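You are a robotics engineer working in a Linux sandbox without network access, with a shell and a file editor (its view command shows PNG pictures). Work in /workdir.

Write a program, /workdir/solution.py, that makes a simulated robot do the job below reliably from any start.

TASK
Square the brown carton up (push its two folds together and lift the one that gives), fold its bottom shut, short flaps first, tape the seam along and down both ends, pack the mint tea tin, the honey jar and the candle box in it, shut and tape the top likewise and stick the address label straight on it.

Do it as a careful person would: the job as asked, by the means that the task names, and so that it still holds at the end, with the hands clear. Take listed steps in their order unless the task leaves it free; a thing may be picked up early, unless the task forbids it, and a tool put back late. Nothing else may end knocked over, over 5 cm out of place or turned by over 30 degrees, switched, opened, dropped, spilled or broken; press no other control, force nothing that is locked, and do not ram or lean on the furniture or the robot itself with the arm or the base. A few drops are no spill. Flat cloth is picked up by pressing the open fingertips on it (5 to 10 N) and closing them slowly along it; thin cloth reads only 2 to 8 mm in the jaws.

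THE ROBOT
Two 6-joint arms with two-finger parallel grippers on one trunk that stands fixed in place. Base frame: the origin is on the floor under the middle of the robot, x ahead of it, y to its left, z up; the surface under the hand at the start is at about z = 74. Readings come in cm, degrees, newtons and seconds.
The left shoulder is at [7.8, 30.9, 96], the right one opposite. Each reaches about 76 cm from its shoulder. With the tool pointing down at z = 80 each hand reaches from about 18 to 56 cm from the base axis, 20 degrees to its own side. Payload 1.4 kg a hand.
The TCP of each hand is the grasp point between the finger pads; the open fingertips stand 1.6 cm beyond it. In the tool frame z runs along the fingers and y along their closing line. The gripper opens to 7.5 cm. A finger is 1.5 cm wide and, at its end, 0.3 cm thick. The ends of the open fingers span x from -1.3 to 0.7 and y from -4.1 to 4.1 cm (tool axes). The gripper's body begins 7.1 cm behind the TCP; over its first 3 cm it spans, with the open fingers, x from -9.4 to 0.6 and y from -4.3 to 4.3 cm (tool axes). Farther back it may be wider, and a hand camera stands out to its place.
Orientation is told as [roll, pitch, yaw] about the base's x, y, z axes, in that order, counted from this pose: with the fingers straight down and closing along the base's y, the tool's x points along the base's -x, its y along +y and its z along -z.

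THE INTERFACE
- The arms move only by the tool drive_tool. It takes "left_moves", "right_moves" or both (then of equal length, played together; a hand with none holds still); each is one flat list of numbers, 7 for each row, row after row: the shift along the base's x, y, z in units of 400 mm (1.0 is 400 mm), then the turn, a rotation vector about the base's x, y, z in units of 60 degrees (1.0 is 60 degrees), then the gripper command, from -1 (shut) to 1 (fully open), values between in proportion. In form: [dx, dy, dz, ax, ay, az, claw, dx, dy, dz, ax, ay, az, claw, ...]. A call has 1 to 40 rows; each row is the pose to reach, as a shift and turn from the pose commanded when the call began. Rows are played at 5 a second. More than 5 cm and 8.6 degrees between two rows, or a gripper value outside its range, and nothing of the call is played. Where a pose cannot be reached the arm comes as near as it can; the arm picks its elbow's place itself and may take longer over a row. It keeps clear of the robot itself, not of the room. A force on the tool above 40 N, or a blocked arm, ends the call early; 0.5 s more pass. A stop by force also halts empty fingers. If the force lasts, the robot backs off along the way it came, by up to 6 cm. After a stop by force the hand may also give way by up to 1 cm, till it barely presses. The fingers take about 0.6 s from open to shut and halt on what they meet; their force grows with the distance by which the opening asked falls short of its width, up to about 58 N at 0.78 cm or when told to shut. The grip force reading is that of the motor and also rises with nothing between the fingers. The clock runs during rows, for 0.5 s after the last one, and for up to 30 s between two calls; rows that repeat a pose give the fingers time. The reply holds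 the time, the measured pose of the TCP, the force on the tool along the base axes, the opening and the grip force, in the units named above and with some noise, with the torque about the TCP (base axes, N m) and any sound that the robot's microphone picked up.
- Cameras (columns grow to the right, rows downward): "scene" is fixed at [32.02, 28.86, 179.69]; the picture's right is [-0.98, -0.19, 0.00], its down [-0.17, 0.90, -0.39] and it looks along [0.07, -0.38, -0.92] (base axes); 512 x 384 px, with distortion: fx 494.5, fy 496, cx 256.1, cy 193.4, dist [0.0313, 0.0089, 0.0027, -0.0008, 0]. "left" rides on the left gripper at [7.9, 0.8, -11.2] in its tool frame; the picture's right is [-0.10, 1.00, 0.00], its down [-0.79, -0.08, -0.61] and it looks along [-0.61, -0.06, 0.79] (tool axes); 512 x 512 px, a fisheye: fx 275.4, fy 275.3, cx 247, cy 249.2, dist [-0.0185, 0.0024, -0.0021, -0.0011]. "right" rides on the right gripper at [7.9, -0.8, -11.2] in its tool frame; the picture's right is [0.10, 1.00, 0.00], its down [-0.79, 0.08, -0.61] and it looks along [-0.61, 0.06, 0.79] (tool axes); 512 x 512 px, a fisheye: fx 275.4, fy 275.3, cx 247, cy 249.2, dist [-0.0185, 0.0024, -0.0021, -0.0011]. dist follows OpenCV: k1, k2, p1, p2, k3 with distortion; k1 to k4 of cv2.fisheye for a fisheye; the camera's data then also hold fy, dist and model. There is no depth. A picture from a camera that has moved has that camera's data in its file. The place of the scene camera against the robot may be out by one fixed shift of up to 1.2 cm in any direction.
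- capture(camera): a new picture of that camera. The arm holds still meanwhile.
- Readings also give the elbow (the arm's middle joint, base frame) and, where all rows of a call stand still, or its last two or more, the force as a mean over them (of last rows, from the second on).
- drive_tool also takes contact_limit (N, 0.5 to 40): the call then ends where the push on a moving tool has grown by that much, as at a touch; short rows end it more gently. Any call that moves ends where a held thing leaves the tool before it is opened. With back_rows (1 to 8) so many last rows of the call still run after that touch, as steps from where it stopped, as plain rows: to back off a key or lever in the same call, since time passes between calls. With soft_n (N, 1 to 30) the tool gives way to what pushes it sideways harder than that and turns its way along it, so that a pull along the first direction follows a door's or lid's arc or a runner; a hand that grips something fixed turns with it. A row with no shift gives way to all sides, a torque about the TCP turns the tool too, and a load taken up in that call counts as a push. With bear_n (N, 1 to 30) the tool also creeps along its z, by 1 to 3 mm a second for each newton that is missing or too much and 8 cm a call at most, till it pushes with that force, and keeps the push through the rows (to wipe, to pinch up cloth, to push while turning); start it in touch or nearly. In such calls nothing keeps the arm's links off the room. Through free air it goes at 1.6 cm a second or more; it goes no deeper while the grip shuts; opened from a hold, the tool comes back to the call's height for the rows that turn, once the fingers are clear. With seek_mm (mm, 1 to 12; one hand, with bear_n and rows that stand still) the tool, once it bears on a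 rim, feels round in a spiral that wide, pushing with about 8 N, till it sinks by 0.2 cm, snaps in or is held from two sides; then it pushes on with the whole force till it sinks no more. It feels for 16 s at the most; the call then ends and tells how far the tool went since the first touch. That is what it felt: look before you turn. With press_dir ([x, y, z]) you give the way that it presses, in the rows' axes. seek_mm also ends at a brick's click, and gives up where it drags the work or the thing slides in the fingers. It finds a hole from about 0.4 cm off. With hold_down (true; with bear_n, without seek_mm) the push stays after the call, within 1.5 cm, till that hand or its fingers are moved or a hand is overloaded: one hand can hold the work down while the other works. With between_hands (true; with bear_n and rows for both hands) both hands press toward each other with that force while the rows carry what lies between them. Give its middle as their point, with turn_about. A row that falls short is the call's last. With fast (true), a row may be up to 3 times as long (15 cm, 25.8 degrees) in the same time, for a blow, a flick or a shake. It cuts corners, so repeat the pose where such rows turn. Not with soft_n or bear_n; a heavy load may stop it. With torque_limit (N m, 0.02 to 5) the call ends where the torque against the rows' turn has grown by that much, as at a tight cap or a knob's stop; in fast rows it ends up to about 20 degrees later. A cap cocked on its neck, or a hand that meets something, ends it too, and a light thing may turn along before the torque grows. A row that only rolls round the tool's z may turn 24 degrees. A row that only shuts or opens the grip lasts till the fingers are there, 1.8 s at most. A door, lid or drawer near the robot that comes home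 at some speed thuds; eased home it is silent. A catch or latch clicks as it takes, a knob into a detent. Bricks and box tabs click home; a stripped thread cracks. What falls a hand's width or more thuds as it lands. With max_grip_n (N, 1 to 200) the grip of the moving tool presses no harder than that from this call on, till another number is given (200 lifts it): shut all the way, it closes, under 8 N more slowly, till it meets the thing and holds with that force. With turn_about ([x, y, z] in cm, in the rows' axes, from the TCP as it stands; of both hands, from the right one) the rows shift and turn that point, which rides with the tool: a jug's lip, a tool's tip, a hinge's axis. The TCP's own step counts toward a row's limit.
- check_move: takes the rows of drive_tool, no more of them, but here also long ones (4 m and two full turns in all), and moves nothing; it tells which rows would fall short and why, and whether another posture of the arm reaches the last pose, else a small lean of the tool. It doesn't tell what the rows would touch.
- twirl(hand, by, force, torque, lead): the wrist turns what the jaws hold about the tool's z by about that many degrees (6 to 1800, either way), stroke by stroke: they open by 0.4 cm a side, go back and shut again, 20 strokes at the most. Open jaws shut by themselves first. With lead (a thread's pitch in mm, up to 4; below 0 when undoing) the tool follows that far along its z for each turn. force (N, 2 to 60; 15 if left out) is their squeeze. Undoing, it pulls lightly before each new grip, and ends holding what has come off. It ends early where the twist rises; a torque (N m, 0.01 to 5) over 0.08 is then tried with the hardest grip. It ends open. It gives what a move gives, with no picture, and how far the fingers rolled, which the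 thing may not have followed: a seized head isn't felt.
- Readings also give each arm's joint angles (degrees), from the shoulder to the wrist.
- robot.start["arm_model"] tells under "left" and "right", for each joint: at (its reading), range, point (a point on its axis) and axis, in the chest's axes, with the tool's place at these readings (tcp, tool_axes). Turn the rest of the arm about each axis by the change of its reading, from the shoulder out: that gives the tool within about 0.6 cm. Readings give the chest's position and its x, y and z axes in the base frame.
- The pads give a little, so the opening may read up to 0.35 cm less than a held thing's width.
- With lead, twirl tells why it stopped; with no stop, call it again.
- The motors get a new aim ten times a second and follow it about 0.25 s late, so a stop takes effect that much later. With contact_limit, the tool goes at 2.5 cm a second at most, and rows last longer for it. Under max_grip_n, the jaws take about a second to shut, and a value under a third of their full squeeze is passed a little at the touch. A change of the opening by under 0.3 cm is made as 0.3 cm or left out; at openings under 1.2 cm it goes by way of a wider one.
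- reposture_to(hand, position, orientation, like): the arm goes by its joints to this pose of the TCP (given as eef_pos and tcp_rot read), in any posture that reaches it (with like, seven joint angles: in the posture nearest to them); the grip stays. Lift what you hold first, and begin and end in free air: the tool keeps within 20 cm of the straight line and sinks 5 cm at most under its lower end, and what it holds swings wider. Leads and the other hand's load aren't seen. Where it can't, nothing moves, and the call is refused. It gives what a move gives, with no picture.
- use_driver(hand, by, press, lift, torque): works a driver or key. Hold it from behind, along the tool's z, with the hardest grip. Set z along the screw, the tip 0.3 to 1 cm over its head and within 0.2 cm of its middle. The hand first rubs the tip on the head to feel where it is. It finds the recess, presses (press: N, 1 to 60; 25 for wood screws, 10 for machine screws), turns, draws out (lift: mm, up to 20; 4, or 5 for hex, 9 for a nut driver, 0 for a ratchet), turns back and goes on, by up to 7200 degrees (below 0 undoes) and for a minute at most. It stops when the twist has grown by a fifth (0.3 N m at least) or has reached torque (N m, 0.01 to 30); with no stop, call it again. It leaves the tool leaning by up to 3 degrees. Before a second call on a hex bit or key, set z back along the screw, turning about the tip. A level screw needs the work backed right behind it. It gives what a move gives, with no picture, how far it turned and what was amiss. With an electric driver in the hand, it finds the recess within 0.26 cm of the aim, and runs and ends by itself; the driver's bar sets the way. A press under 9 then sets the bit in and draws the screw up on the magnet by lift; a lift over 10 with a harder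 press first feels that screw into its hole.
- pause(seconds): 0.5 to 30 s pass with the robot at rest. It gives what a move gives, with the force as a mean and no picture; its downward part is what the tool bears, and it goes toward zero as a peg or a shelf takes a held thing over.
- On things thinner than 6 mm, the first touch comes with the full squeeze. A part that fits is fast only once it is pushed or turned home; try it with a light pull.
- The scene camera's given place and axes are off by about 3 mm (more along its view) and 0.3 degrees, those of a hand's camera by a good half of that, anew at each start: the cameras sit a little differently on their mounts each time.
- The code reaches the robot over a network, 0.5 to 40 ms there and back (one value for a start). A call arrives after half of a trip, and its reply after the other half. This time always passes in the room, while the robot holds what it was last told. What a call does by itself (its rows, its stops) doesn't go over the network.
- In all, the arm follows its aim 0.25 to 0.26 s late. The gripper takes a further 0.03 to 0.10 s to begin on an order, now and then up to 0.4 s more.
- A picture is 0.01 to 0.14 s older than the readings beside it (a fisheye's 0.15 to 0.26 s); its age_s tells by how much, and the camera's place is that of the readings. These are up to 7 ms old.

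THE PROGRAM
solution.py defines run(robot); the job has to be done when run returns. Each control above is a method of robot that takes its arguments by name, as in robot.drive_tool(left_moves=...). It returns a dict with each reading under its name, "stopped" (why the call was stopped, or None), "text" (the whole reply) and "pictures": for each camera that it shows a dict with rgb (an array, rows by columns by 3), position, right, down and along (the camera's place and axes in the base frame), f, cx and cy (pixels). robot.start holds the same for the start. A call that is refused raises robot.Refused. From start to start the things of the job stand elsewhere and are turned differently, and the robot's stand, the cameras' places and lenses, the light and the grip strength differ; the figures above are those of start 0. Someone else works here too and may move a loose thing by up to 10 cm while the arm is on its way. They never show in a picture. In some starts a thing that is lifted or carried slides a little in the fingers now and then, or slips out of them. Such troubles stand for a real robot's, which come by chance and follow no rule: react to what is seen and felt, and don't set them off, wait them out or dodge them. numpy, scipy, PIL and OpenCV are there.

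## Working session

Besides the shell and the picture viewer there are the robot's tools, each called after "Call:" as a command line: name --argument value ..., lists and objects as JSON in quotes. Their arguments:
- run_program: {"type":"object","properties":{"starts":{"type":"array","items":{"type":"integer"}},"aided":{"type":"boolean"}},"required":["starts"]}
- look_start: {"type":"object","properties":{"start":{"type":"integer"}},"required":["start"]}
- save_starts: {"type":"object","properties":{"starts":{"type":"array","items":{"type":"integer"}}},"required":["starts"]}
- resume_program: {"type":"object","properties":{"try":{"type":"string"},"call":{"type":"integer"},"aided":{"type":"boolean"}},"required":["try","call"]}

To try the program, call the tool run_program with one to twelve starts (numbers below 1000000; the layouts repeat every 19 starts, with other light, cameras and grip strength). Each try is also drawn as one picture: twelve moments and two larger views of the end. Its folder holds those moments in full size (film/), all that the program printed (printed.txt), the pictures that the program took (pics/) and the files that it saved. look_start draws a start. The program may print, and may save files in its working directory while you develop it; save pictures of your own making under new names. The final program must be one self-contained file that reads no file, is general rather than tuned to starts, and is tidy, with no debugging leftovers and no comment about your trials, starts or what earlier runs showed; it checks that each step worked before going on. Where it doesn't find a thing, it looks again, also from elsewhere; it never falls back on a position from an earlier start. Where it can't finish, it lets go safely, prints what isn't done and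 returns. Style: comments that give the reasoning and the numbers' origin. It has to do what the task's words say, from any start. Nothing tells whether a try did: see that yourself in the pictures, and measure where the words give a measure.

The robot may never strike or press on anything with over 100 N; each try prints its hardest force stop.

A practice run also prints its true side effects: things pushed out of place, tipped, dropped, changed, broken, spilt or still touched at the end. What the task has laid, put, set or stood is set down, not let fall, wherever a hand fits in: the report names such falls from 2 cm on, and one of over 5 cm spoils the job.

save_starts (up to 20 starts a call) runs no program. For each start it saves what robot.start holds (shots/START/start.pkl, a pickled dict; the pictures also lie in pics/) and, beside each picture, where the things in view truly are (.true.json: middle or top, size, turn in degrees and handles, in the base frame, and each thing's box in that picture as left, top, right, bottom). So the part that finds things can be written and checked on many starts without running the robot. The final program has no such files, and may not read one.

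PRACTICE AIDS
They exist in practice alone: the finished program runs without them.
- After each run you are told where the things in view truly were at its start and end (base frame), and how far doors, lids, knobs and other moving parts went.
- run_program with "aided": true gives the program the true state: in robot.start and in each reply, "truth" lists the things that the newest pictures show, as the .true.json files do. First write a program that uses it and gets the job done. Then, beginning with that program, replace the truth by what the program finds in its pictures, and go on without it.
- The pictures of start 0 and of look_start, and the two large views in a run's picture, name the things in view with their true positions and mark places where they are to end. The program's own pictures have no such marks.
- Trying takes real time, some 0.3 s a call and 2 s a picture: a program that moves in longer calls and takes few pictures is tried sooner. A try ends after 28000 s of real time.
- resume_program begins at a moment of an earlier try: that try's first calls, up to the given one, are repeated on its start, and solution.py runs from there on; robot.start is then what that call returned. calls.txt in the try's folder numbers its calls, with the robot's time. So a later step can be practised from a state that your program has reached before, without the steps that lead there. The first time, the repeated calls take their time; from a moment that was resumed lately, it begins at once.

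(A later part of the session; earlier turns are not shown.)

```bash
cd /workdir && cat p/i_square.py
```

```text
# ---------------------------------------------------------------- squaring the carton up

def part_way(carton, change, share):
    """The carton when this share of a change to its fields is made."""
    return replace(carton, **{name: getattr(carton, name) * (1 - share) + to * share for name, to in change.items()})


def flat_place(bench):
    """Where the flat carton leaves room for a leaning hand at each fold, and far enough out to be taken by a flap."""
    flat = bench.carton
    outline = rectangle(0, 0, 0, LENGTH + WIDTH, HEIGHT + 2 * FLAP, 4)[:, 0]
    hands = grid([-26.5, -23, 21], [-6, -2, 2, 6], [5])
    wish = (np.clip(flat.x, 39, 43), np.clip(flat.y, -26, -20), np.clip(flat.yaw, -90, -78))
    gun = bench.things.pop(GUN.name)
    place = bench.best_place(flat, wish, (2, 4, 6), np.vstack([balls(outline, 1.5), balls(hands, 3.5)]))
    bench.note(gun)
    return place


def fold_points(carton, skew):
    """Fingertip points: at the lower left crease, and beside the upper right one when the walls stand at this angle.

    The flat carton gives at 15 to 25 N if the right finger bears on the upper board of its fold. On the lower one it locks.
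    """
    R = rz(carton.yaw)
    crease = vec(carton.x, carton.y, TABLE) + R @ X * (LENGTH - WIDTH * cos(carton.skew)) / 2
    height = WIDTH * sin(skew) - np.interp(skew, (FLAT, 30), (0.4, 1.7))
    return crease + R @ vec(-LENGTH - 0.25, 0, 0.1), crease + R @ vec(0.45 + WIDTH * cos(skew), 0, height)


def open_carton(bench):
    """Slides the carton into the open between the fingers, pushes its folds together and lifts the right one."""
    enough = 45 - 3 * bench.failures
    if bench.carton.skew > enough or not bench.carton.lying:
        return
    rig, left, right = bench.rig, bench.left, bench.right
    place, force = flat_place(bench), min(27 + 2 * bench.failures, 31)
    # The stages, at keys 0 to 2: as it lies, at its new place, and open as far as the left finger lets it.
    start = bench.carton.skew if bench.carton.skew > 10 else FLAT
    skews = (start, start, 102)

    def state(key):
        return part_way(bench.carton, dict(x=place.x, y=place.y, yaw=place.yaw), min(key, 1))

    def rotations(most, *leans):
        """The fingers' flat side toward the fold, with a lean from leans[key] across it, and at most this one along it."""
        def choose(key):
            along, out, flip = grid(np.linspace(-1, 1, 13) * (most if key == 1 else 30), leans[key], (0, 180)).T
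            return rz(state(key).yaw) @ rx(along) @ ry(out) @ rz(90 + flip) @ DOWN
        return choose

    # The left finger leans out of the rising wall's way. The right one stands upright: its wedge then meets the upper board.
    choices = {left: rotations(10, (-4, -10, -16, -22, -28), (-30,), (-39,)), right: rotations(30, (-4, 1), (1,), (6,))}
    paths = {arm: lambda key, i=i: fold_points(state(key), np.interp(key, range(3), skews))[i] for i, arm in ((1, right), (0, left))}
    things = Space(BODY + boxes_of(bench.others('carton')), [TABLE_TOP])
    poses, level = {}, {left: 0, right: 0}

    def pose(arm, key, out=0.0, up=0.0, squeeze=0.0):
        p, R = poses[arm](key)
        inward = rz(state(key).yaw) @ X * arm.side
        # The left finger is kept on the table, or it rides up over the thin fold.
        return p - inward * out + Z * (up + level[arm]), R, inward * squeeze + (inward * 2 - Z * (2 + squeeze / 10)) * (arm is left and up == 0)

    def hover(_):
        poses.update(plan_tips(rig, paths, range(3), lambda arm, key: things, choices, stiff=6))
        return {arm: pose(arm, 0, out=1, up=6)[:2] for arm in paths}

    def go(keys, squeezes, **options):
        rig.follow({arm: [pose(arm, key, squeeze=push) for key, push in np.broadcast(keys, squeezes)] for arm in paths}, **options)

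    def swing(*angles):
        """The squeeze that holds the carton open falls as it opens, as in a toggle. Returns how much closer the fingers have come than planned."""
        angles = np.concatenate([np.linspace(a, b, 2 + int(abs(b - a) / 3)) for a, b in zip(angles, angles[1:])])
        keys = np.interp(angles, skews[1:], (1, 2))
        go(keys, np.interp(angles, (10, 14, 22, 30, 45, 60, 72), (force, force - 3, 17, 11, 6, 3.5, 2)) if start == FLAT else 3)
        return slack()

    def slack():
        print('  slack', '%.1f' % ((left.lag - right.lag) @ rz(place.yaw) @ X))  # DEV
        return (left.lag - right.lag) @ rz(place.yaw) @ X

    bench.approach('carton', hover, gap=0)
    rig.follow({arm: [pose(arm, 0, out=1, up=1.5), pose(arm, 0, out=1, up=0.2), pose(arm, 0, out=1)] for arm in paths})
    if start == FLAT:
        # The fold is only 0.8 cm thick, so the right finger feels for the table. After a failure it stays lower.
        rig.move(right, (*pose(right, 0, out=1, up=-0.5)[:2], -3 * Z), hold=3)
        level[right] = np.clip(right.lag[2], -0.7, 0.7) - 0.3 * (bench.failures % 2)
        print('  level %.1f' % right.lag[2])  # DEV
    for keys in ((0, 0, 0), np.linspace(0, 1, 9)):
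        go(keys, 5 if start == FLAT else 2, step=0.6)
        if slack() > 3:
            raise Trouble("a finger slipped off the carton's fold")
    opened = replace(bench.note(place), skew=50).slid(WIDTH / 2 * (cos(50) - cos(start)))
    bench.doubts = [opened]
    if start == FLAT:
        # The right fold is raised a little, so that it is free to give while the squeeze grows.
        go(np.interp((FLAT, FLAT, 5, 7.5, 10), skews[1:], (1, 2)), (8, 11, 14, 14, 14))
        for push in np.linspace(17, force, 5):
            go(np.interp([10], skews[1:], (1, 2)), push, hold=2)
    # Where the carton has only tilted up, flat as it was, the fingers stay too far apart.
    if swing(max(start, 10), max(start, 45)) < -1.2:
        go(np.linspace(1.4, 1, 12), 6)
        rig.follow({arm: [pose(arm, 1, out=2, up=1)] for arm in paths})
        raise Trouble('the carton does not open')
    swing(45, skews[2])
    rig.robot.pause(seconds=8)
    # The right finger may have slid over the upper fold, so it stays high until it is past it.
    high, last = np.interp((62, 44), skews[1:], (1, 2))
    go(np.linspace(2, high, 9), 0)
    rig.follow({left: [pose(left, last), pose(left, last, out=1.5, up=1.5)], right: [pose(right, high, out=5, up=0.5), pose(right, last, out=1.5)]})
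    park(rig, left, bench.space('carton').plus(opened.boxes()))
    # Right before the shoulder its flap is hard to reach, so it is pushed into the room that the left hand has left.
    room = [box_distance(opened.slid(-far).edges()[0], things.things).min() for far in range(25)]
    far = next(far for far in range(25) if opened.slid(-far).y > -21 or room[far] < min(3.5, room[0] - 0.5) or far == 24)
    bench.doubts = [opened.slid(-far)]
    rig.move(right, pose(right, last, out=-far), pose(right, last, out=3 - far))
    if bench.settle_doubt(skew=14).skew < enough:
        raise Trouble('the carton does not stay open')


def pinch(carton, name, x, bend=0, back=0):
    """A pose with a flap between the jaws, or that far back from there, the hand bent against the flap by this angle.

    x: offset along the hinge, the hand's turn in the flap's plane, a half turn about the fingers, and the grip's depth.
    """
    hinge, out, _ = carton.flap(name, getattr(carton, name))
    _, up, fold = carton.flap(name, getattr(carton, name) + bend)
    along = np.cross(fold, up)
    R = np.stack([along, fold, up], -1) @ ry(x[..., 1]) @ rz(180 * (x[..., 2] > 0)) @ DOWN
    return hinge + along * x[..., :1] + out * (FLAP - x[..., 3:4]) + unit(out + 2 * up) * back, R


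def take_flaps(rig, poses):
    """Shuts the jaws of each arm on a flap. poses(back): {arm: pose}."""
    rig.follow({arm: [poses(6)[arm], pose] for arm, pose in poses(0).items()})
    if max(norm(arm.lag) for arm in poses(0)) > 1.8:
        raise Trouble("a finger met the edge of the carton's flap")
    for arm in poses(0):
        arm.grip = 0
    rig.follow({arm: [pose] for arm, pose in poses(0).items()}, hold=6, max_grip_n=30)
    if min(arm.gap for arm in poses(0)) < 0.15:
        raise Trouble("the fingers missed the carton's flap")


class FlapGrips:
    """Each hand holds one of two opposite flaps. Their moves are told as changes to the carton's fields."""

    def __init__(self, bench, names, farthest, last):
        """Takes the flaps. farthest: the largest change that the hands will have to make. last: where they will let go."""
        self.bench, self.rig, self.last, self.plans = bench, bench.rig, last, {}
        self.names = dict(zip(self.rig.arms, names if names == SHORT else names[::-1]))
        carton = bench.approach('carton', lambda carton: self.plan(carton, replace(carton, **farthest)), gap=4.5, skew=4)
        take_flaps(self.rig, lambda back: self.poses(carton, back))

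    def pose(self, arm, carton, x, back):
        """x[4]: how far the hand leans outward at least, which keeps the two apart while the carton is still narrow."""
        name = self.names[arm]
        return pinch(carton, name, x, np.minimum(-x[..., 4] - getattr(carton, name), 0), back)

    def poses(self, carton, back=0):
        return {arm: self.pose(arm, carton, x, back) for arm, x in self.plans.items()}

    def plan(self, carton, farthest):
        self.plans.clear()
        for arm in self.rig.arms * 2:
            other, reach = self.rig.other(arm), 7 if self.names[arm] in LONG else 4

            def cost(x):
                total = norm(x[:, [0, 1, 4]] / (3, 20, 8)) ** 2 + 3 * (3.5 - x[:, 3])
                for now, back in ((carton, 0), (carton, 6), (farthest, 0), (replace(carton, **self.last), 6)):
                    loose = [now.boxes()[4 + (SHORT + LONG).index(name)] for name in SHORT + LONG if name not in self.names.values()]
                    space = self.bench.space('carton').plus(work=loose)
                    if other in self.plans:
                        space = space.beside(other, other.solve(*self.pose(other, now, self.plans[other], back))[0], 4.5)
                    total = posture_cost(arm, *self.pose(arm, now, x, back), 4.5, space, total, 1.5, 200)
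                return total

            self.plans[arm], least = search(cost, (-reach, -55, -1, 2.2, 0), (reach, 55, 1, 3.5, 20), 800, 3)
            cost(self.plans[arm][None]); print('  hand pair', arm.name, self.plans[arm], '%.0f' % least)  # DEV
        return self.poses(carton, 6)

    def go(self, change, **options):
        """The flaps swing round their hinges, so the way is taken in steps of a few degrees."""
        carton = self.bench.carton
        count = 1 + int(max(abs(to - getattr(carton, name)) for name, to in change.items()) / 6)
        way = [self.poses(part_way(carton, change, share)) for share in np.arange(1, count + 1) / count]
        self.rig.follow({arm: [poses[arm] for poses in way] for arm in self.plans}, **options)
        self.bench.note(replace(carton, **change))

    def let_go(self):
        """Waits until the creases have set, and eases the flaps back to where they will stay."""
        self.rig.robot.pause(seconds=7)
        for arm in self.rig.arms:
            arm.trim = np.zeros(6)
        self.go(self.last)
        for arm in self.rig.arms:
            arm.grip = 3.5
        self.go(self.last, hold=3)
        self.rig.follow({arm: [pose] for arm, pose in self.poses(self.bench.carton, 6).items()}, step=1.5)


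def shear(bench, held):
    """Each hand takes a long flap of the standing carton, and they move past each other till the walls meet at this angle.

    The flaps are bent outward meanwhile, which clears the way for the short ones.
    """
    grips = FlapGrips(bench, LONG, dict(skew=held, near=-55, far=-55), dict(skew=90, near=-20, far=-20))
    grips.go(dict(near=-20, far=-20))
    grips.go(dict(skew=held), hold=6, steer=bench.rig.arms)
    grips.go(dict(near=-55, far=-55), hold=3)
    grips.go(dict(near=-5, far=-5))
    grips.let_go()
    return bench.look(bench.carton, *bench.rig.arms, aim=True, skew=14)


def stands_at(carton, place):
    return not carton.lying and norm((carton.x - place.x, carton.y - place.y)) < 2.5 and abs(carton.yaw - place.yaw) < 5


def slide(bench, place):
    """Takes the carton by both long flaps and slides it over the table to this place."""
    if not stands_at(bench.carton, place):
        there = dict(x=place.x, y=place.y, yaw=place.yaw, near=-20, far=-20)
        grips = FlapGrips(bench, LONG, there, there)
        grips.go(there, hold=6, steer=bench.rig.arms)
        grips.let_go()
        if not stands_at(bench.look(bench.carton, *bench.rig.arms, aim=True), place):
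            raise Trouble('the carton has not come to its place')


def set_square(bench):
    """Card springs back by a third, so the creases have to be held at about 140 degrees to stay square."""
    held = 142
    for _ in range(4):
        if abs(bench.carton.skew - 90) < 4:
            return
        before = bench.carton.skew
        skew = shear(bench, held if before < 90 else 65).skew
        held = min(held + (90 - skew) / 0.62, 155)
    raise Trouble('the carton does not stay square')


# ---------------------------------------------------------------- turning it over

def best_hand(arms, cost, low, high, what):
    """The arm and the parameters with the least cost(arm, rows of parameters)."""
    plans = {arm: search(lambda x: cost(arm, x), low, high, 700, 4) for arm in arms}
    arm = min(plans, key=lambda arm: plans[arm][1])
    cost(arm, plans[arm][0][None]); print('  hand', what, arm.name, plans[arm][0], *['%.0f' % plan[1] for plan in plans.values()])  # DEV
    if plans[arm][1] > 150:
        raise Trouble(f'no hand can {what}')
    return arm, plans[arm][0]


def carry(bench, place, arms):
    """Takes the carton by its far long flap, the upper one as it lies, and stands it at this place with that end up.

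    The hand keeps its hold; returns a function that lets go.
    """
    rig, plan = bench.rig, []

    def state(carton, x, share):
        """x[4] and x[5]: the flap's bend as the carton lies and as it stands, which spares the wrist its extremes."""
        bent = replace(carton, far=-x[..., 4]) if carton.lying else carton
        return part_way(bent, dict(x=place.x, y=place.y, yaw=place.yaw, lying=0, far=x[..., 5] if carton.lying else carton.far), share)

    def pose(carton, x, share, back=0):
        if share:
            return pinch(state(carton, x, share), 'far', x, 0, back)
        return pinch(carton, 'far', x, state(carton, x, 0).far - carton.far, back)

    def hover(carton):
        def cost(arm, x):
            space = bench.space('carton').beside(rig.other(arm))
            # Held beside its centre of mass, the carton would turn in the jaws.
            total = norm((x[:, [0, 1, 4, 5]] - (WIDTH / 2 * cos(carton.skew), 0, 0, 0)) / (2, 25, 14, 6)) ** 2 + 2 * (3.5 - x[:, 3])
            for share, up, back in (0, 0, 0), (0, 0, 6), (1, 0, 0), (1, 0, 6), (0.25, 4, 0), (0.5, 4, 0), (0.75, 4, 0), (1, 4, 0):
                p, R = pose(carton, x, share, back)
                work = () if up else state(carton, x[0], share).boxes()[:7]
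                total = posture_cost(arm, p + up * carton.lying * Z, R, 4, space.plus(work=work), total, 1.5)
            return total

        plan[:] = arm, x = best_hand(arms, cost, (-6, -50, -1, 2.4, 5, 0), (7, 50, 1, 3.5, 48, 15), 'take the carton by its flap')
        return {arm: pose(carton, x, 0, 6)}

    def let_go():
        rig.jaws(arm, 3)
        rig.move(arm, pose(carton, x, 1, 6), step=1.5)

    for arm in rig.arms:
        park(rig, arm, bench.space())
    carton = bench.approach('carton', hover, gap=6)
    arm, x = plan
    take_flaps(rig, lambda back: {arm: pose(carton, x, 0, back)})
    bench.doubts = [carton] if carton.lying else []
    bench.note(replace(state(carton, x, 1), far=0 if carton.lying else carton.far))
    way = [pose(carton, x, share) for share in np.linspace(0.01, 1, 10)]
    rig.move(arm, *[(p + Z * min(4, 2 + i) * carton.lying, R) for i, (p, R) in enumerate(way)], step=1.5)
    rig.settle(arm)
    rig.move(arm, way[-1], step=0.6, hold=2)
    return let_go


def stand_up(bench, place):
    if not stands_at(bench.carton, place):
        carry(bench, place, bench.rig.arms)()
        if bench.look(bench.carton, *bench.rig.arms, aim=True, skew=8).lying:
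            raise Trouble('the carton does not stand')


def clasp(bench, place, tip=0):
    """Lifts the empty carton between its end walls, and sets it down at this place; on its far wall if tip is 1.

    The open right hand turns it, and the left fingertips are a pivot.
    """
    rig, plans, gaps = bench.rig, {}, {bench.left: 0, bench.right: 6}

    def state(carton, share):
        return part_way(carton, dict(x=place.x, y=place.y, yaw=place.yaw, lying=-tip), share)

    def pose(arm, carton, x, share, off=0.0):
        """x: the side of the wall that the hand comes from, its lean against the wall's normal, its turn about the fingers,
        and the share of the carton's tipping that it stays behind. The centre of mass lies 1 cm toward the open flaps."""
        now = state(carton, share)
        turn, behind = (180 * (x[..., 2] > 0), 0) if gaps[arm] else (x[..., 2], x[..., 3])
        R = now.R @ rx(x[..., 0] + 90 * tip * share * behind) @ ry(arm.side * (x[..., 1] - 90)) @ rz(turn) @ DOWN
        return tip_at(now.at(-arm.side * (LENGTH / 2 + 0.6 + off), 0, -1), R)

    def hover(carton):
        def cost(arm, x):
            total, other = (x[:, 1] / 50) ** 2 + x[:, 3], rig.other(arm)
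            for share, off in (0, 0), (1, 0), (0.5, 0), (0, 2.5), (1, 2.5):
                space = bench.space('carton').plus(work=state(carton, share).boxes())
                if other in plans:
                    space = space.beside(other, other.solve(*pose(other, carton, plans[other], share))[0], gaps[other])
                total = posture_cost(arm, *pose(arm, carton, x, share, off), gaps[arm], space, total, keep=200)
            return total

        plans.clear()
        for arm in rig.arms:
            plans[arm] = best_hand([arm], cost, (-60, 15, -180, 0), (100, 75, 180, 1), 'clasp the carton')[1]
        return {arm: pose(arm, carton, x, 0, 2.5) for arm, x in plans.items()}

    def go(*stages):
        """Each stage: the share of the way, the height above it, the fingers' distance from the walls and the squeeze."""
        rig.follow({arm: [(*raised(pose(arm, carton, x, share, off), up), state(carton, share).R[:, 0] * arm.side * squeeze + Z * up / 4)
                          for share, up, off, squeeze in stages] for arm, x in plans.items()}, step=0.7, hold=2)

    carton = bench.approach('carton', hover, gap=0)
    rig.jaws(bench.right, gaps[bench.right])
    for arm in rig.arms:
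        rig.settle(arm)
    go(*[(0, 0, 0, squeeze) for squeeze in range(0, 15, 2)])
    if (bench.left.lag - bench.right.lag) @ carton.R[:, 0] > 3.5:
        raise Trouble("a finger slipped off the carton's wall")
    # Once it lies, the open end counts as the upper one.
    bench.doubts = [Carton(place.x, place.y, place.yaw, under=90, lying=1) if tip else state(carton, 1)]
    go(*[(share, 2, 0, 14) for share in np.linspace(0, 1, 10)], *[(1, 0, 0, squeeze) for squeeze in (14, 14, 9, 5, 2)], (1, 0, 2.5, 0))
    if bench.settle_doubt(skew=6).lying != tip:
        raise Trouble('the carton has not been tipped over')
```

```bash
cd /workdir && sed -n '/^def tip_over/,$p' p_bak102/i_square.py && sed -n '/^def bottom_place/,/^def packing_place/p;/^def turn_over/,/^def open_top/p' p_bak102/n_run.py && cat p/e_things.py
```

```text
def tip_over(bench):
    """Tips the carton off its open flaps and onto its far wall, by pressing on its taped bottom near that edge.

    At about 30 degrees the flaps slip back on the table, so it lies down almost in place.
    """
    rig, plan = bench.rig, []
    if bench.carton.under:
        return

    def press(carton, x, angle):
        """x: offset along the edge, the hand's lean along the edge and across it, and a half turn.

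        The fingers' flat side faces the way it falls, and guides it down.
        """
        lever = rx(-angle) @ vec(0, -1.3, HEIGHT + FLAP + 0.1)
        point = carton.at(0, WIDTH / 2 + 0.2, -HEIGHT / 2 - FLAP) + (lever + x[..., :1] * X) @ carton.R.T
        R = carton.R @ rx(x[..., 2] * angle / 35) @ ry(x[..., 1]) @ rz(180 * (x[..., 3] > 0)) @ DOWN
        return *tip_at(point, R), carton.R @ unit(lever) * (angle / 12 - 5)

    def hover(carton):
        def cost(arm, x):
            space = bench.space('carton').beside(rig.other(arm))
            total = norm(x[:, :3] / (2, 30, 5)) ** 2
            for angle, up in ((0, 0), (0, 3), (18, 0), (35, 0), (35, 5)):
                pose = raised(press(carton, x, angle), up)
                total = posture_cost(arm, *pose, 0, space.plus(work=() if angle else carton.boxes()), total, 1.5, keep=100)
            return total

        plan[:] = arm, x = best_hand(bench, cost, (-5, -45, -10, -1), (5, 45, 25, 1), 'tip the carton over')
        return {arm: raised(press(carton, x, 0), 3)}

    for arm in rig.arms:
        park(rig, arm, bench.space())
    carton = bench.approach('carton', hover, gap=0)
    arm, x = plan
    rig.move(arm, raised(press(carton, x, 0), 2))
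    rig.settle(arm)
    # Once it lies, the open end counts as the upper one.
    bench.doubts = [Carton(*carton.at(0, 8, 0)[:2], carton.yaw, under=90, lying=1)]
    rig.move(arm, press(carton, x, 0)[:2], *[press(carton, x, angle) for angle in range(36)], hold=10)
    rig.move(arm, raised(press(carton, x, 35), 5), step=0.6)
    if not bench.settle_doubt(skew=6).lying:
        raise Trouble('the carton does not tip over')
def bottom_place(bench):
    # There has to be room for the carton to be sheared both ways, and behind it for it to be tipped over.
    room = [grid([-15, 15], [-5, 5], [3, 20]), grid([-11, -4, 4, 11], [14], [0.1]), grid([-11, -4, 4, 11], [19], [13])]
    return work_place(bench, Carton(0, 0, 0), (36, -21, -58), (3, 3, 4), balls(np.vstack(room), 2))


def top_place(bench):
    # The flaps are spread over the goods' heads, but must leave the hand a way to them.
    return work_place(bench, Carton(0, 0, 0, under=90), (38, -12, -74), (3, 2, 10), balls(rectangle(0, 0, 8, LENGTH + 6, WIDTH + 6, 4)[:, 0], 3))


def square_up(bench):
    open_carton(bench)
    stand_up(bench, bottom_place(bench))
    set_square(bench)


def shut_bottom(bench):
    if max(bench.carton.near, bench.carton.far) < 70:
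        if bench.failures:
            square_up(bench)
        fold_bottom(bench)
    tape_seam(bench)


def turn_over(bench):
def turn_over(bench):
    tip_over(bench)
    tip_over(bench)
    stand_up(bench, top_place(bench))
    stand_up(bench, top_place(bench))
    spread_flaps(bench)
    spread_flaps(bench)
    park(bench.rig, bench.right, bench.space())
    park(bench.rig, bench.right, bench.space())




def shut_top(bench):
def shut_top(bench):
    fold_top(bench)
    fold_top(bench)




def attempt(bench, step):
def attempt(bench, step):
    """Runs a step. Each step starts from what it sees, so after a failure it can be run again."""
    """Runs a step. Each step starts from what it sees, so after a failure it can be run again."""
    for bench.failures in range(4):
    for bench.failures in range(4):
        try:
        try:
            if bench.failures:
            if bench.failures:
                withdraw(bench)
                withdraw(bench)
            if bench.doubts:
            if bench.doubts:
                bench.settle_doubt(skew=8)
                bench.settle_doubt(skew=8)
            return step(bench)
            return step(bench)
        except Trouble as trouble:
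        except Trouble as trouble:
            print('  !! RETRY', trouble, [f.name for f in traceback.extract_tb(trouble.__traceback__)][1:])  # DEV
            print('  !! RETRY', trouble, [f.name for f in traceback.extract_tb(trouble.__traceback__)][1:])  # DEV
            last = trouble
            last = trouble
    raise last
    raise last
# ---------------------------------------------------------------- what the things look like

# Colours as brightness, log(red/green) and log(green/blue), each against the table's, as the pictures show them.
TINTS = {'red': (-0.35, 0.72, -0.13), 'crimson': (-0.35, 0.58, -0.33), 'orange': (-0.2, 0.2, 0.48), 'gold': (0.05, -0.08, 0.33),
         'green': (-0.85, -0.5, 0), 'white': (0.45, -0.21, -0.28), 'black': (-0.5, -0.22, -0.31), 'wood': (0, 0, 0)}
TINT_SPREAD = vec(0.45, 0.14, 0.18)


def rectangle(u, v, z, length, width, step=2.5):
    """Points along a level rectangle and its direction there, as an array of (point, direction)."""
    corners = vec(u, v, z) + vec((-1, -1, 0), (1, -1, 0), (1, 1, 0), (-1, 1, 0)) * vec(length, width, 0) / 2
    marks = []
    for a, b in zip(corners, np.roll(corners, -1, 0)):
        count = max(1, round(norm(b - a) / step))
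        marks += [(a + (b - a) * t, unit(b - a)) for t in (np.arange(count) + 0.5) / count]
    return np.array(marks)


def ring(u, v, z, radius, count=14):
    turns = rz(np.arange(count) * 360 / count)
    return np.stack([vec(u, v, z) + turns[..., 0] * radius, turns[..., 1]], 1)


def posts(length, width, *heights):
    return np.array([(point, Z) for point in grid([-length / 2, length / 2], [-width / 2, width / 2], heights)])


def point_of(x, y, z):
    return np.stack(np.broadcast_arrays(x, y, z), -1)


@dataclass
class Thing:
    """A rigid thing, in its own frame: u along it, v across it and the height above the table.

    Its place may be given by arrays, for as many places at once.
    """
    name: str
    solids: list       # boxes that fill it
    marks: list        # its sharp edges, as (point, direction)
    spots: dict        # colour: points that show this colour from most sides
    x: float = 0
    y: float = 0
    yaw: float = 0
    z: float = TABLE

    @property
    def R(self):
        return rz(self.yaw)

    def at(self, u=0.0, v=0.0, z=0.0):
        return point_of(self.x, self.y, self.z) + self.R @ vec(u, v, z)

    def placed(self, points):
        return self.at()[..., None, :] + points @ np.swapaxes(self.R, -1, -2)

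    def boxes(self):
        return [(self.at(*centre), self.R @ R, half) for centre, R, half in self.solids]

    def edges(self, pick=slice(None)):
        marks = np.vstack(self.marks)[pick]
        return self.placed(marks[:, 0]), marks[:, 1] @ np.swapaxes(self.R, -1, -2)


# All sizes are measured in the pictures. The goods stand on the tray's floor, 0.6 cm above the table.
TIN = Thing('mint tea tin', [box((0, 0, 4), (5, 5, 6.8))],
            [rectangle(0, 0, 7.35, 4.9, 4.9, 1.3), rectangle(0, 0, 6.2, 5, 5), rectangle(0, 0, 0.6, 4.8, 4.8), posts(4.8, 4.8, 2, 3.5, 5)],
            {'green': grid([-1.9, 1.9], [-1.9, 1.9], [1.3, 5.3]), 'gold': grid([-1.5, 1.5], [-1.5, 1.5], [7.3])})
JAR = Thing('honey jar', [box((0, 0, 3.8), (4.5, 4.5, 6.4), rz(turn)) for turn in (0, 45)],
            [ring(0, 0, 7, 2.35), ring(0, 0, 5.8, 2.45), ring(0, 0, 0.6, 2.45)],
            {'gold': ring(0, 0, 7, 1.7, 8)[:, 0], 'orange': ring(0, 0, 5, 2.3, 6)[:, 0]})
CANDLES = Thing('candle box', [box((0, 0, 3.1), (9, 4.6, 5))],
                [rectangle(0, 0, 5.6, 9, 4.6, 1.5), rectangle(0, 0, 0.6, 9, 4.6), posts(9, 4.6, 1.8, 3.1, 4.4)],
                {'crimson': grid([-3.7, -1.2, 1.2, 3.7], [-1.6, 1.6], [1.5, 5])})
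TRAY = Thing('tray', [box((0, 0, 0.7), (22, 14, 1.4))], [rectangle(0, 0, 0.8, 21.3, 13.4, 1.5)], {})
# The label lies on its feeder and stands 2.4 cm out over its near end.
LABEL = Thing('label', [box((2.6, 0, 3.7), (11.8, 12, 7.4)), box((0, 0, 7.3), (11.4, 7.6, 0.3))], [rectangle(0, 0, 7.5, 11.4, 7.6, 1)],
              {'white': grid([-5.2, -1.5, 2, 5.2], [-3.3, 3.3], [7.5]), 'black': grid([0, 3.5, 7.2], [-4.9, 4.9], [4, 7.3])})
# The tape gun lies on its side: handle, roll and roller.
GUN = Thing('tape gun', [box((-9.1, -1.65, 2.9), (12.4, 2.4, 3.2)), box((11, -3.2, 2.9), (8.5, 4, 5.6), rz(-35))]
            + [box((3.65, 1.05, 2.9), (10, 4.3, 5), rz(turn)) for turn in (0, 45, 90, 135)],
            [rectangle(-9.1, -1.65, 4.25, 12.2, 2, 1.5), rectangle(-9.1, -1.65, 1.5, 12.2, 2, 1.5), ring(3.65, 1.05, 5.4, 5.3, 20),
             ring(3.65, 1.05, 5.4, 3.7), ring(3.65, 1.05, 0.6, 5.3), ring(13.9, -4.8, 5.7, 1.05, 8)],
            {'red': np.vstack([grid([-14, -11, -8, -5], [-1.65], [2.2, 3.8]), ring(3.65, 1.05, 5.4, 2.3, 4)[:, 0]]),
             'orange': ring(3.65, 1.05, 5, 4.6, 8)[:, 0]})
# The leaflet leans back on its stand; its place is the middle of its foot.
LEAFLET = Thing('leaflet', [box(ry(30.6) @ Z * 15.2, (1, 42, 30.6), ry(30.6))], [rectangle(-15.4, 0, 0, 30, 41.9) @ ry(120.6).T], {})

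# The carton between the middle planes of its board.
LENGTH, WIDTH, HEIGHT, FLAP, BOARD = 22.05, 15.3, 9.6, 7.6, 0.35
FLAT = 3.5             # the angle between its walls as it lies flat
SHORT, LONG = ('left', 'right'), ('near', 'far')
# Points on its panels' edges: the panel, how far along each of its two sides, and which side the edge runs along.
# The hinges are left to the walls, and the corners to the long walls.
CARTON_MARKS = np.array([(panel, s, t, 1) for panel in range(12) for t in (1, -1)[:1 + (panel < 4)]
                         for s in np.linspace(-0.85, 0.85, 5 if panel % 4 < 2 else 7)]
                        + [(panel, s, t, 2) for panel in range(2, 12) for s in (1, -1) for t in (-0.6, 0, 0.6)])


@dataclass
class Carton:
    """u runs to its right end, v to its far wall and w to the end that is up. Lying, that end faces the robot.

    Its place and angles may be given by arrays, for as many cartons at once.
    """
    x: float
    y: float
    yaw: float
    skew: float = 90       # the angle between its walls
    left: float = 0        # the flaps at the end that is up: 0 in line with their walls and 90 shut
    right: float = 0
    near: float = 0
    far: float = 0
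    under: float = 0       # all flaps at the other end
    lying: float = 0       # 1 on its near wall, 0 on its end, -1 on its far wall, and between these while it is turned
    name = 'carton'
    spots = {}

    @property
    def R(self):
        return rz(self.yaw) @ rx(90 * self.lying)

    def at(self, u=0.0, v=0.0, w=0.0):
        z = (0.2 + WIDTH / 2 * sin(self.skew)) * abs(sin(90 * self.lying)) + (HEIGHT / 2 + max(0.2, FLAP * cos(self.under))) * cos(90 * self.lying)
        return point_of(self.x, self.y, TABLE + z) + self.R @ vec(u, v, w)

    def slid(self, u):
        return replace(self, x=self.x + u * cos(self.yaw), y=self.y + u * sin(self.yaw))

    def wall(self, name):
        """The middle of a wall, half its length as a vector, and its inward normal."""
        R = self.R
        along, across = R[..., 0] * LENGTH / 2, apply(R, rz(self.skew)[..., 0]) * WIDTH / 2
        side = -1 if name in ('left', 'near') else 1
        if name in SHORT:
            return self.at() + side * along, across, side * unit(np.cross(R[..., 2], across))
        return self.at() + side * across, along, -side * R[..., 1]

    def flap(self, name, angle, end=1):
        """The middle of a flap's hinge, the flap's direction from there, and the direction in which it folds."""
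        middle, _, inward = self.wall(name)
        up, angle = end * self.R[..., 2], np.asarray(angle)[..., None]
        # The short flaps fold in under the long ones, so their hinges lie a board's thickness lower.
        return middle + up * (HEIGHT / 2 - 0.4 * (name in SHORT)), up * cos(angle) + inward * sin(angle), inward * cos(angle) - up * sin(angle)

    def panels(self):
        """The walls, the upper flaps and the other flaps, each as its middle and half of each of its sides."""
        walls, flaps = [], {1: [], -1: []}
        for name in SHORT + LONG:
            middle, along, _ = self.wall(name)
            walls += [middle, along, self.R[..., 2] * (HEIGHT / 2 - 0.4 * (name in SHORT))]
            for end, angle in ((1, getattr(self, name)), (-1, self.under)):
                hinge, out, _ = self.flap(name, angle, end)
                flaps[end] += [hinge + out * FLAP / 2, along - unit(along) * 0.2, out * FLAP / 2]
        vectors = np.stack(np.broadcast_arrays(*walls, *flaps[1], *flaps[-1]), -2)
        return vectors.reshape(*vectors.shape[:-2], 12, 3, 3)

    def boxes(self):
        return [(middle, np.column_stack([unit(a), unit(b), unit(np.cross(a, b))]), vec(norm(a), norm(b), BOARD / 2))
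                for middle, a, b in self.panels()]

    def edges(self, pick=slice(None)):
        panel, s, t, way = CARTON_MARKS[pick].T
        panels, panel = self.panels(), panel.astype(int)
        points = panels[..., panel, 0, :] + s[:, None] * panels[..., panel, 1, :] + t[:, None] * panels[..., panel, 2, :]
        return points, unit(panels)[..., panel, way.astype(int), :]


def boxes_of(things):
    return [solid for thing in things for solid in thing.boxes()]
```

```bash
cd /workdir && cat p/b_robot.py p/g_bench.py
```

```text
# ---------------------------------------------------------------- arms

# The joints are springs. These stiffnesses (N m/rad) and the friction in Arm.lead are fitted to the difference
# between commanded and measured joint angles; the gears' give (degrees per N m) and play to the cameras' places.
STIFFNESS = vec(80, 80, 80, 10, 10, 10)
GIVE = vec(0, 0.045, 0.08, 0.53, 0.9, 0)
PLAY = vec(0.14, 0.04, 0, 0.04, 0.08, 0.17)
TRIM_LIMIT = vec(4, 4, 4, 12, 12, 8)      # degrees of extra lead, about 12 N at the fingertips
NO_FORCE = np.zeros(3)


class Arm:
    """One arm. Joint angles are always those that it reports; poses are where the tool truly is."""

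    def __init__(self, name, reply):
        self.name, self.side = name, 1 if name == 'left' else -1
        self.offsets, self.shift = np.zeros(6), np.zeros(3)       # of the joints' zeros and of the whole arm
        self.eye_shift, self.eye_turn = np.zeros(3), np.eye(3)    # of the camera on its mount
        self.let_go()
        self.read(reply)
        self.rest()
        self.grip = self.gap

    def let_go(self):
        self.cargo = None                 # what it carries, as it last stood, and the tool's pose in that thing's frame
        self.held = np.zeros((0, 4))      # balls (x, y, z, radius) that fill what it carries, in the tool frame
        self.load = (0, np.zeros(3))      # that thing's weight and centre of mass

    def read(self, reply):
        angles = Rotation.from_euler('xyz', reply[self.name + '_tcp_rot'], degrees=True)
        self.reading = vec(*reply[self.name + '_eef_pos']), angles.as_matrix() @ DOWN
        # Both are rounded, so their mean is finer than either. The third of the seven joints never moves.
        self.q = (inverse(self.side, *self.reading) + np.delete(reply[self.name + '_joint angles'], 2)) / 2
        self.gap = reply[self.name + '_finger_gap']

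    def rest(self):
        """Takes the place where the arm stands as its aim, as the robot does after a stop."""
        self.command, self.aim = self.reading, self.q.copy()
        self.heading, self.trim = np.zeros(6), np.zeros(6)

    def true(self, q):
        return q + self.offsets + GIVE * weight_torques(q + self.offsets)

    def pose_at(self, q):
        p, R = forward(self.side, self.true(q))
        return p + self.shift, R

    @property
    def pose(self):
        return self.pose_at(self.q)

    @property
    def goal(self):
        return self.pose_at(self.aim)

    @property
    def tip(self):
        p, R = self.pose
        return p + R @ TIP

    @property
    def lag(self):
        """How far the fingertips stand from their aim: the surest sign of contact on these soft arms."""
        p, R = self.goal
        return self.tip - p - R @ TIP

    def margin(self, q):
        """Degrees to the nearest joint limit, which binds the true and the reported angle, or to a stretched elbow."""
        low, high = q + np.minimum(self.offsets, 0), q + np.maximum(self.offsets, 0)
        return np.minimum(np.minimum(low - Q_MIN, Q_MAX - high).min(-1) - 1.5, low[..., 2] - 34)

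    def solve(self, p, R):
        q = inverse(self.side, p - self.shift, R)
        q = q - GIVE * weight_torques(q) - self.offsets
        return q, self.margin(q)

    def lead(self, q, heading, push):
        """How far the command must lie beyond q for the arm to get there and push with this force (and torque)."""
        p, R, joints, axes = chain(self.side, q + self.offsets)

        def torques(point, force):
            return vec(*[np.cross(point - joint, force) @ axis for joint, axis in zip(joints, axes)]) / 100

        wanted = torques(p, push[:3]) + torques(p + R @ self.load[1], Z * self.load[0])
        if len(push) == 6:
            wanted += np.array(axes) @ push[3:] / 100
        # Friction grows with the weight that a joint bears.
        borne = weight_torques(q + self.offsets)
        friction = vec(0.3, 0.25, 0.3, 0.5, 0.58, 0.55) + vec(0, 0.11, 0.11, 0.4, 1.2, 0) * abs(borne)
        return np.degrees(wanted / STIFFNESS) + heading * friction + vec(0, 0, -0.2, 0, 0, 0) + self.trim


class Rig:
    """The robot's controls in terms of true poses and of forces."""

    def __init__(self, robot):
        self.robot = robot
        self.left, self.right = self.arms = Arm('left', robot.start), Arm('right', robot.start)
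        self.scene_shift, self.scene_turn = np.zeros(3), np.eye(3)
        self.heard = ''

    def other(self, arm):
        return self.right if arm is self.left else self.left

    def capture(self, name):
        return Camera(name, self.robot.capture(camera=name)['pictures'][name], self)

    def play(self, rows, **options):
        """Runs {arm: [(joint angles, force), ...]}, all lists equally long."""
        commands = {}
        for arm, own in rows.items():
            before, heading, commands[arm] = arm.aim, arm.heading, []
            for q, push in own:
                # Friction turns round as soon as a joint has gone a tenth of a degree the other way.
                heading = np.clip(heading + (q - before) / 0.1, -1, 1)
                ahead = np.clip(q + arm.lead(q, heading, push), Q_MIN + 0.3, Q_MAX - 0.3)
                commands[arm].append((forward(arm.side, ahead), q, heading))
                before = q
        # The lead may stretch a row beyond the 5 cm and 8.6 degrees that are allowed.
        sequence, last = [], {arm: arm.command for arm in rows}
        for row in zip(*commands.values()):
            row = dict(zip(rows, row))
            count = max(steps_between(last[arm], row[arm][0], 4.9, 8.4) for arm in rows)
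            parts = {arm: between(last[arm], row[arm][0], count) for arm in rows}
            sequence += [{arm: (parts[arm][i], *row[arm][1:]) for arm in rows} for i in range(count)]
            last = {arm: row[arm][0] for arm in rows}
        while sequence:
            # A call has up to 40 rows. Its turns count from its start, and would flip round at 180 degrees.
            turns = [max(norm(rotvec(row[arm][0][1] @ arm.command[1].T)) for arm in rows) for row in sequence[:40]]
            count = next((i for i, turn in enumerate(turns) if turn > 165), 40)
            self.drive(sequence[:count], options)
            sequence = sequence[count:]

    def drive(self, part, options):
        moves = {}
        for arm in part[0]:
            p0, R0 = arm.command
            poses = [row[arm][0] for row in part]
            moves[arm.name + '_moves'] = [float(v) for p, R in poses
                                          for v in (*(p - p0) / 40, *rotvec(R @ R0.T) / 60, arm.grip / 3.75 - 1)]
        try:
            # A row that falls short would leave the commanded pose unknown, so the robot is asked first.
            answer = self.robot.check_move(**moves)['text']
            if 'fall short' in answer:
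                raise Unreachable(answer)
            reply = self.robot.drive_tool(**moves, **options)
        except self.robot.Refused as refusal:
            raise Stopped(str(refusal))
        for arm in self.arms:
            arm.read(reply)
        lines = reply['text'].split('\n')
        self.heard = ' '.join(line for line in lines if line.startswith('heard'))
        why = reply['stopped'] or ' '.join(line for line in lines if 'out of reach' in line)
        for arm in part[0]:
            arm.command, arm.aim, arm.heading = part[-1][arm]
            if why:
                arm.rest()
        if why:
            raise Stopped(why)

    def follow(self, paths, step=1.0, hold=0, steer=(), **options):
        """Takes each arm in {arm: [(position, rotation[, force]), ...]} through its poses, in straight lines.

        Arms in steer make up for their lag every third row, and so overcome a resistance that isn't known.
        """
        rows, last = {arm: [] for arm in paths}, {arm: arm.goal for arm in paths}
        for poses in zip(*paths.values()):
            count = max(steps_between(last[arm], pose, step, min(3 * step + 1.5, 7)) for arm, pose in zip(paths, poses))
            for arm, pose in zip(paths, poses):
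                for p, R in between(last[arm], pose, count):
                    q, margin = arm.solve(p, R)
                    if margin < -1:
                        raise Trouble(f'the {arm.name} arm cannot reach {p.round()}')
                    rows[arm].append((q, pose[2] if len(pose) > 2 else NO_FORCE))
                last[arm] = pose
        rows = {arm: own + own[-1:] * hold for arm, own in rows.items()}
        total = len(next(iter(rows.values())))
        chunk = 3 if steer else total
        for i in range(0, total, chunk):
            self.play({arm: own[i:i + chunk] for arm, own in rows.items()}, **options)
            for arm in steer:
                if norm(arm.lag) > 3:
                    raise Trouble(f'the {arm.name} hand is held up')
                arm.trim = np.clip(arm.trim + 0.8 * (arm.aim - arm.q), -TRIM_LIMIT, TRIM_LIMIT)

    def move(self, arm, *poses, **options):
        self.follow({arm: poses}, **options)

    def shift(self, arm, by, **options):
        p, R = arm.goal
        self.move(arm, (p + by, R), **options)

    def settle(self, arm):
        """Works off the few millimetres by which an arm comes to rest beside its aim."""
        for _ in range(3):
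            if norm(arm.lag) < 0.15:
                break
            arm.trim = np.clip(arm.trim + 0.8 * (arm.aim - arm.q), -TRIM_LIMIT, TRIM_LIMIT)
            self.move(arm, arm.goal, hold=1)

    def jaws(self, arm, gap, **options):
        arm.grip = float(np.clip(gap, 0, 7.5))
        self.move(arm, arm.goal, hold=6 if gap == 0 else 3, **options)


# ---------------------------------------------------------------- cameras

# What the shut gripper covers of its own camera's picture, and the fisheye's image circle.
GRIPPER_OUTLINE = np.array([(245, 200), (272, 243), (316, 298), (330, 335), (388, 338), (388, 422), (338, 457), (338, 512),
                            (156, 512), (156, 457), (104, 422), (104, 338), (162, 335), (176, 295), (218, 243)])
HAND_MASK = cv2.fillPoly(cv2.circle(np.zeros((512, 512), np.uint8), (247, 249), 292, 255, -1), [GRIPPER_OUTLINE], 0)


class Camera:
    """One picture with the lens and the place that it was taken from."""

    def __init__(self, name, data, rig):
        self.name, self.rgb = name, data['rgb']
        self.focal, self.centre = vec(data['f'], data.get('fy', data['f'])), vec(data['cx'], data['cy'])
        self.lens, self.fisheye = vec(*data.get('dist', [0] * 5)), data.get('model') == 'fisheye'
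        u, _, vt = np.linalg.svd(np.column_stack([data['right'], data['down'], data['along']]))
        self.given = vec(*data['position']), u @ vt
        self.postures = {arm.name: (arm.q - PLAY * arm.heading, arm.gap) for arm in rig.arms}
        self.mask = HAND_MASK if self.fisheye else np.full(self.rgb.shape[:2], 255, np.uint8)
        for arm in rig.arms:
            if arm.name == name:
                p, R = arm.reading
                self.given = (self.given[0] - p) @ R, R.T @ self.given[1]
        self.place(rig)

    def place(self, rig):
        """Sets the camera's true pose from the rig's calibration."""
        if self.name == 'scene':
            self.p, self.R = self.given[0] + rig.scene_shift, rig.scene_turn @ self.given[1]
        else:
            arm = getattr(rig, self.name)
            p, R = arm.pose_at(self.postures[self.name][0])
            self.p, self.R = p + R @ (self.given[0] + arm.eye_shift), R @ arm.eye_turn @ self.given[1]

    def distort(self, x, y):
        k = self.lens
        r2 = x * x + y * y
        gain = 1 + r2 * (k[0] + r2 * (k[1] + r2 * k[4]))
        return np.stack([x * gain + 2 * k[2] * x * y + k[3] * (r2 + 2 * x * x), y * gain + k[2] * (r2 + 2 * y * y) + 2 * k[3] * x * y], -1)

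    def stretch(self, angle):
        k, a2 = self.lens, angle * angle
        return 1 + a2 * (k[0] + a2 * (k[1] + a2 * (k[2] + a2 * k[3])))

    def project(self, points):
        c = (points - self.p) @ self.R
        if self.fisheye:
            r = np.hypot(c[..., 0], c[..., 1]) + 1e-9
            angle = np.minimum(np.arctan2(r, c[..., 2]), 1.4)
            return c[..., :2] * (angle * self.stretch(angle) / r)[..., None] * self.focal + self.centre
        depth = np.maximum(c[..., 2], 1)
        return self.distort(np.clip(c[..., 0] / depth, -2, 2), np.clip(c[..., 1] / depth, -2, 2)) * self.focal + self.centre

    def rays(self, pixels):
        """Unit vectors toward these pixels, in the camera's axes."""
        seen = (pixels - self.centre) / self.focal
        if self.fisheye:
            r = angle = norm(seen) + 1e-9
            for _ in range(6):
                angle = r / self.stretch(angle)
            return np.c_[seen * (np.sin(angle) / r)[:, None], np.cos(angle)]
        ideal = seen
        for _ in range(6):
            ideal = ideal + seen - self.distort(*ideal.T)
        return unit(np.c_[ideal, np.ones(len(ideal))])
# ---------------------------------------------------------------- the bench: what is known about the table

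class Bench:
    """The robot with what it has seen of the table."""

    def __init__(self, rig):
        self.rig, self.left, self.right = rig, rig.left, rig.right
        self.things = {}         # by name, all that stands on the table
        self.doubts = []         # how else the carton may stand, while a step is under way
        self.failures = 0        # of the step that is under way
        self.views = []          # the latest look
        self.bare = None         # for each square cm, the distance to the table's edge or to something unknown

    @property
    def carton(self):
        return self.things['carton']

    def note(self, thing):
        self.things[thing.name] = thing
        return thing

    def others(self, *names):
        return [thing for thing in self.things.values() if thing.name not in names]

    def space(self, *without):
        return Space(BODY + [TABLE_TOP] + boxes_of(self.others(*without)))

    def bare_at(self, points):
        x, y = np.clip(np.round(points[..., :2] - (10, -90)).astype(int), 0, (69, 139)).T
        return self.bare[x, y].T

    def view(self, arm, target, space, way=None, distance=36.0):
        """A hand camera's picture of the target, if possible from this direction."""
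        rig = self.rig
        space = space.beside(rig.other(arm))
        blockers = link_boxes(-arm.side, rig.other(arm).q, 0) + BODY

        def poses(x):
            sight = rz(x[:, 0]) @ ry(90 + x[:, 1])
            # The fingers cover the picture's lower half; what lies 12 degrees off the tool's axis is in the clear.
            R = sight @ rz(x[:, 2]) @ ry(12)
            eye = target - sight[..., 2] * x[:, 3:]
            return eye - R @ (EYE * (1, arm.side, 1)), R, eye

        def cost(x):
            p, R, eye = poses(x)
            q = arm.solve(p, R)[0]
            wish = ((x[:, 3] - distance) / 6) ** 2 + (norm(q - arm.aim) / 120) ** 2
            wish += 12 * (1 - unit(eye - target) @ (Z if way is None else unit(way)))
            line = target + np.linspace(0.2, 1, 6)[:, None, None] * (eye - target)
            return posture_cost(arm, p, R, arm.grip, space, wish + 5 * (box_distance(line, blockers).min(0) < 4), room=4, keep=120)

        x, least = search(cost, (-180, 25, -180, 0.7 * distance), (180, 90, 180, 1.4 * distance), 2500, 3)
        if least > 200:
            raise Trouble(f'the {arm.name} camera cannot be brought to bear')
        p, R, _ = poses(x[None])
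        travel(rig, arm, (p[0], R[0]), space, hold=3)
        return rig.capture(arm.name)

    def look(self, model, *arms, aim=False, least=0.25, **more):
        """Finds a thing that should be where the model has it, but may have been moved by a hand's breadth.

        The first pictures are taken from where the arms stand, unless aim is set. more: other fields to fit.
        """
        doubts, others = [guess for guess in self.doubts if guess.name == model.name], self.others(model.name)
        for way, turn in ((Z + 0.5 * Y, 30), (Z - 0.5 * X, 60), (Z + 0.5 * X, 90)):
            space = self.space(model.name).plus(boxes_of([model, *doubts]))
            cameras = [self.view(arm, model.at(), space, way * (1, arm.side, 1)) if aim else self.rig.capture(arm.name) for arm in arms]
            self.views = [View(camera, self.rig) for camera in cameras + [self.rig.capture('scene')]]
            found, score = locate(self.views, model, 0, 8, others, **more)
            fits = [locate(self.views, model, 12, turn, others, **more)]
            fits += [locate(self.views, guess, 12, turn, others, skew=min(guess.skew / 4, 12)) for guess in doubts]
            moved, better = max(fits, key=lambda fit: fit[1])
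            if better > score + 0.05:
                found, score = moved, better
            report(self, model, found, score, fits)  # DEV
            if score > least:
                self.doubts = [] if doubts else self.doubts
                return self.note(found)
            aim = True
        raise Trouble(f'the {model.name} is not to be seen')

    def settle_doubt(self, **more):
        """Looks whether the carton has come to stand as was hoped, or is still as it was."""
        hoped, self.doubts = self.doubts[0], [self.carton]
        self.note(hoped)
        return self.look(hoped, *self.rig.arms, aim=True, **more)

    def approach(self, name, poses, gap, **more):
        """Brings the hands to poses(thing), {arm: pose}, and sees from there where the thing is now."""
        for _ in range(4):
            thing = self.things[name]
            planned = poses(thing)
            bring(self.rig, planned, self.space(), gap, hold=3)
            seen = self.look(thing, *planned, **more)
            there = all(norm(arm.goal[0] - pose[0]) < 0.1 for arm, pose in planned.items())
            if there and norm(seen.at() - thing.at()) < 1.5 and abs(seen.yaw - thing.yaw) < 9:
                return seen
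        raise Trouble(f'the {name} does not stay where it is')

    def best_place(self, thing, wish, give, room, extra=lambda places: 0):
        """The thing at the place (x, y, yaw) that comes nearest to the wish and leaves it room.

        give: by how much each may miss the wish at a cost of 1. room: balls, in the thing's frame and with their height
        above the table, that have to be free; those on the table also have to lie on its bare top.
        """
        boxes = BODY + boxes_of(self.others(thing.name))

        def cost(places):
            points = point_of(*places.T[:2], TABLE)[:, None] + room[:, :3] @ rz(-places[:, 2])
            lack = np.maximum(room[:, 3] - box_distance(points, boxes), 0).max(1)
            off = np.maximum(1 - self.bare_at(points[:, room[:, 2] == 0]) / 2, 0).mean(1)
            return norm((places - wish) / give) ** 2 + 9 * lack ** 2 + 40 * off + extra(places)

        (x, y, yaw), least = search(cost, vec(*wish) - 4 * vec(*give), vec(*wish) + 4 * vec(*give), 1500, 4)
        print('  place', thing.name, fmt((x, y, yaw)), 'cost %.1f' % least)  # DEV
        return replace(thing, x=x, y=y, yaw=yaw)

    def survey_pictures(self):
        """Pictures from above of each arm's side of the table."""
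        cameras = []
        for arm, targets in ((self.left, ((36, 16), (42, -8))), (self.right, ((40, -26), (38, -54)))):
            cameras += [self.view(arm, vec(*target, TABLE + 3), UNSEEN, distance=42) for target in targets]
            park(self.rig, arm, UNSEEN)
        return cameras

    def find_all(self, cameras):
        """Finds everything, in the parts of the table that the arms can work in. The last four cameras look from above."""
        rig, views = self.rig, [View(camera, self.rig) for camera in cameras]

        def find(model, where, far, turn, least=0.3, **more):
            guess = replace(model, **dict(zip(('x', 'y', 'yaw'), where)))
            region = guess.at() + grid([-1, 0, 1], [-1, 0, 1], [0]) * far * 0.7
            # Each part of the region is searched in the views that show it best.
            quality = np.array([view.sees(region, []) * unit(view.camera.p - region)[:, 2] / norm(view.camera.p - region) for view in views])
            found = locate([views[i] for i in np.unique(np.argsort(-quality, 0)[:2])], guess, far, turn, self.others(model.name), **more)[0]
            found, score = locate(views, found, 0, min(turn, 10), self.others(model.name), **more)
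            if score < least:
                raise Trouble(f'the {model.name} is not to be seen')
            return self.note(found)

        # Matching pictures with one another leaves the height of the whole open by a centimetre or two; the label settles it.
        label = find(LABEL, (50, 14, 0), 24, 50, z=2)
        drop = Z * (label.z - TABLE)
        rig.scene_shift, rig.left.shift, rig.right.shift = rig.scene_shift - drop, rig.left.shift - drop, rig.right.shift - drop
        for camera in cameras:
            camera.place(rig)
        self.note(replace(label, z=TABLE))
        find(LEAFLET, (60, -17, 0), 20, 20)
        find(GUN, (40, -54, 0), 22, 50)
        find(Carton(0, 0, 0, FLAT, lying=1), (38, -24, -95), 20, 40, least=0.2)
        candles, tin = find(CANDLES, (36, 16, 0), 26, 90), find(TIN, (36, 16, 0), 26, 45)
        middle, row = (candles.at() + tin.at()) / 2, candles.at() - tin.at()
        jar = find(JAR, (*middle[:2], 0), 12, 0, least=0.25)
        # The tray's rim hardly shows against the table, but the goods stand in a row along its middle.
        find(TRAY, (jar.x, jar.y, math.degrees(math.atan2(row[1], row[0]))), 0, 5, least=0)
        self.map_table(views)

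    def map_table(self, views):
        """Bare table is what looks like wood from some side, or lies under a known thing."""
        cells = grid(range(10, 80), range(-90, 50), [TABLE]).reshape(70, 140, 3)
        wood = np.sort([view.tint_match(cells, 0)[0] for view in views], 0)[-2] > 0.55
        known = box_distance(cells + Z, boxes_of(self.others('carton'))) < 2.5
        bare = cv2.morphologyEx(np.uint8((wood | known) & (cells[..., 0] > 16)), cv2.MORPH_CLOSE, np.ones((3, 3)))
        self.bare = cv2.distanceTransform(np.pad(bare, 1), cv2.DIST_L2, 3)[1:-1, 1:-1]
```

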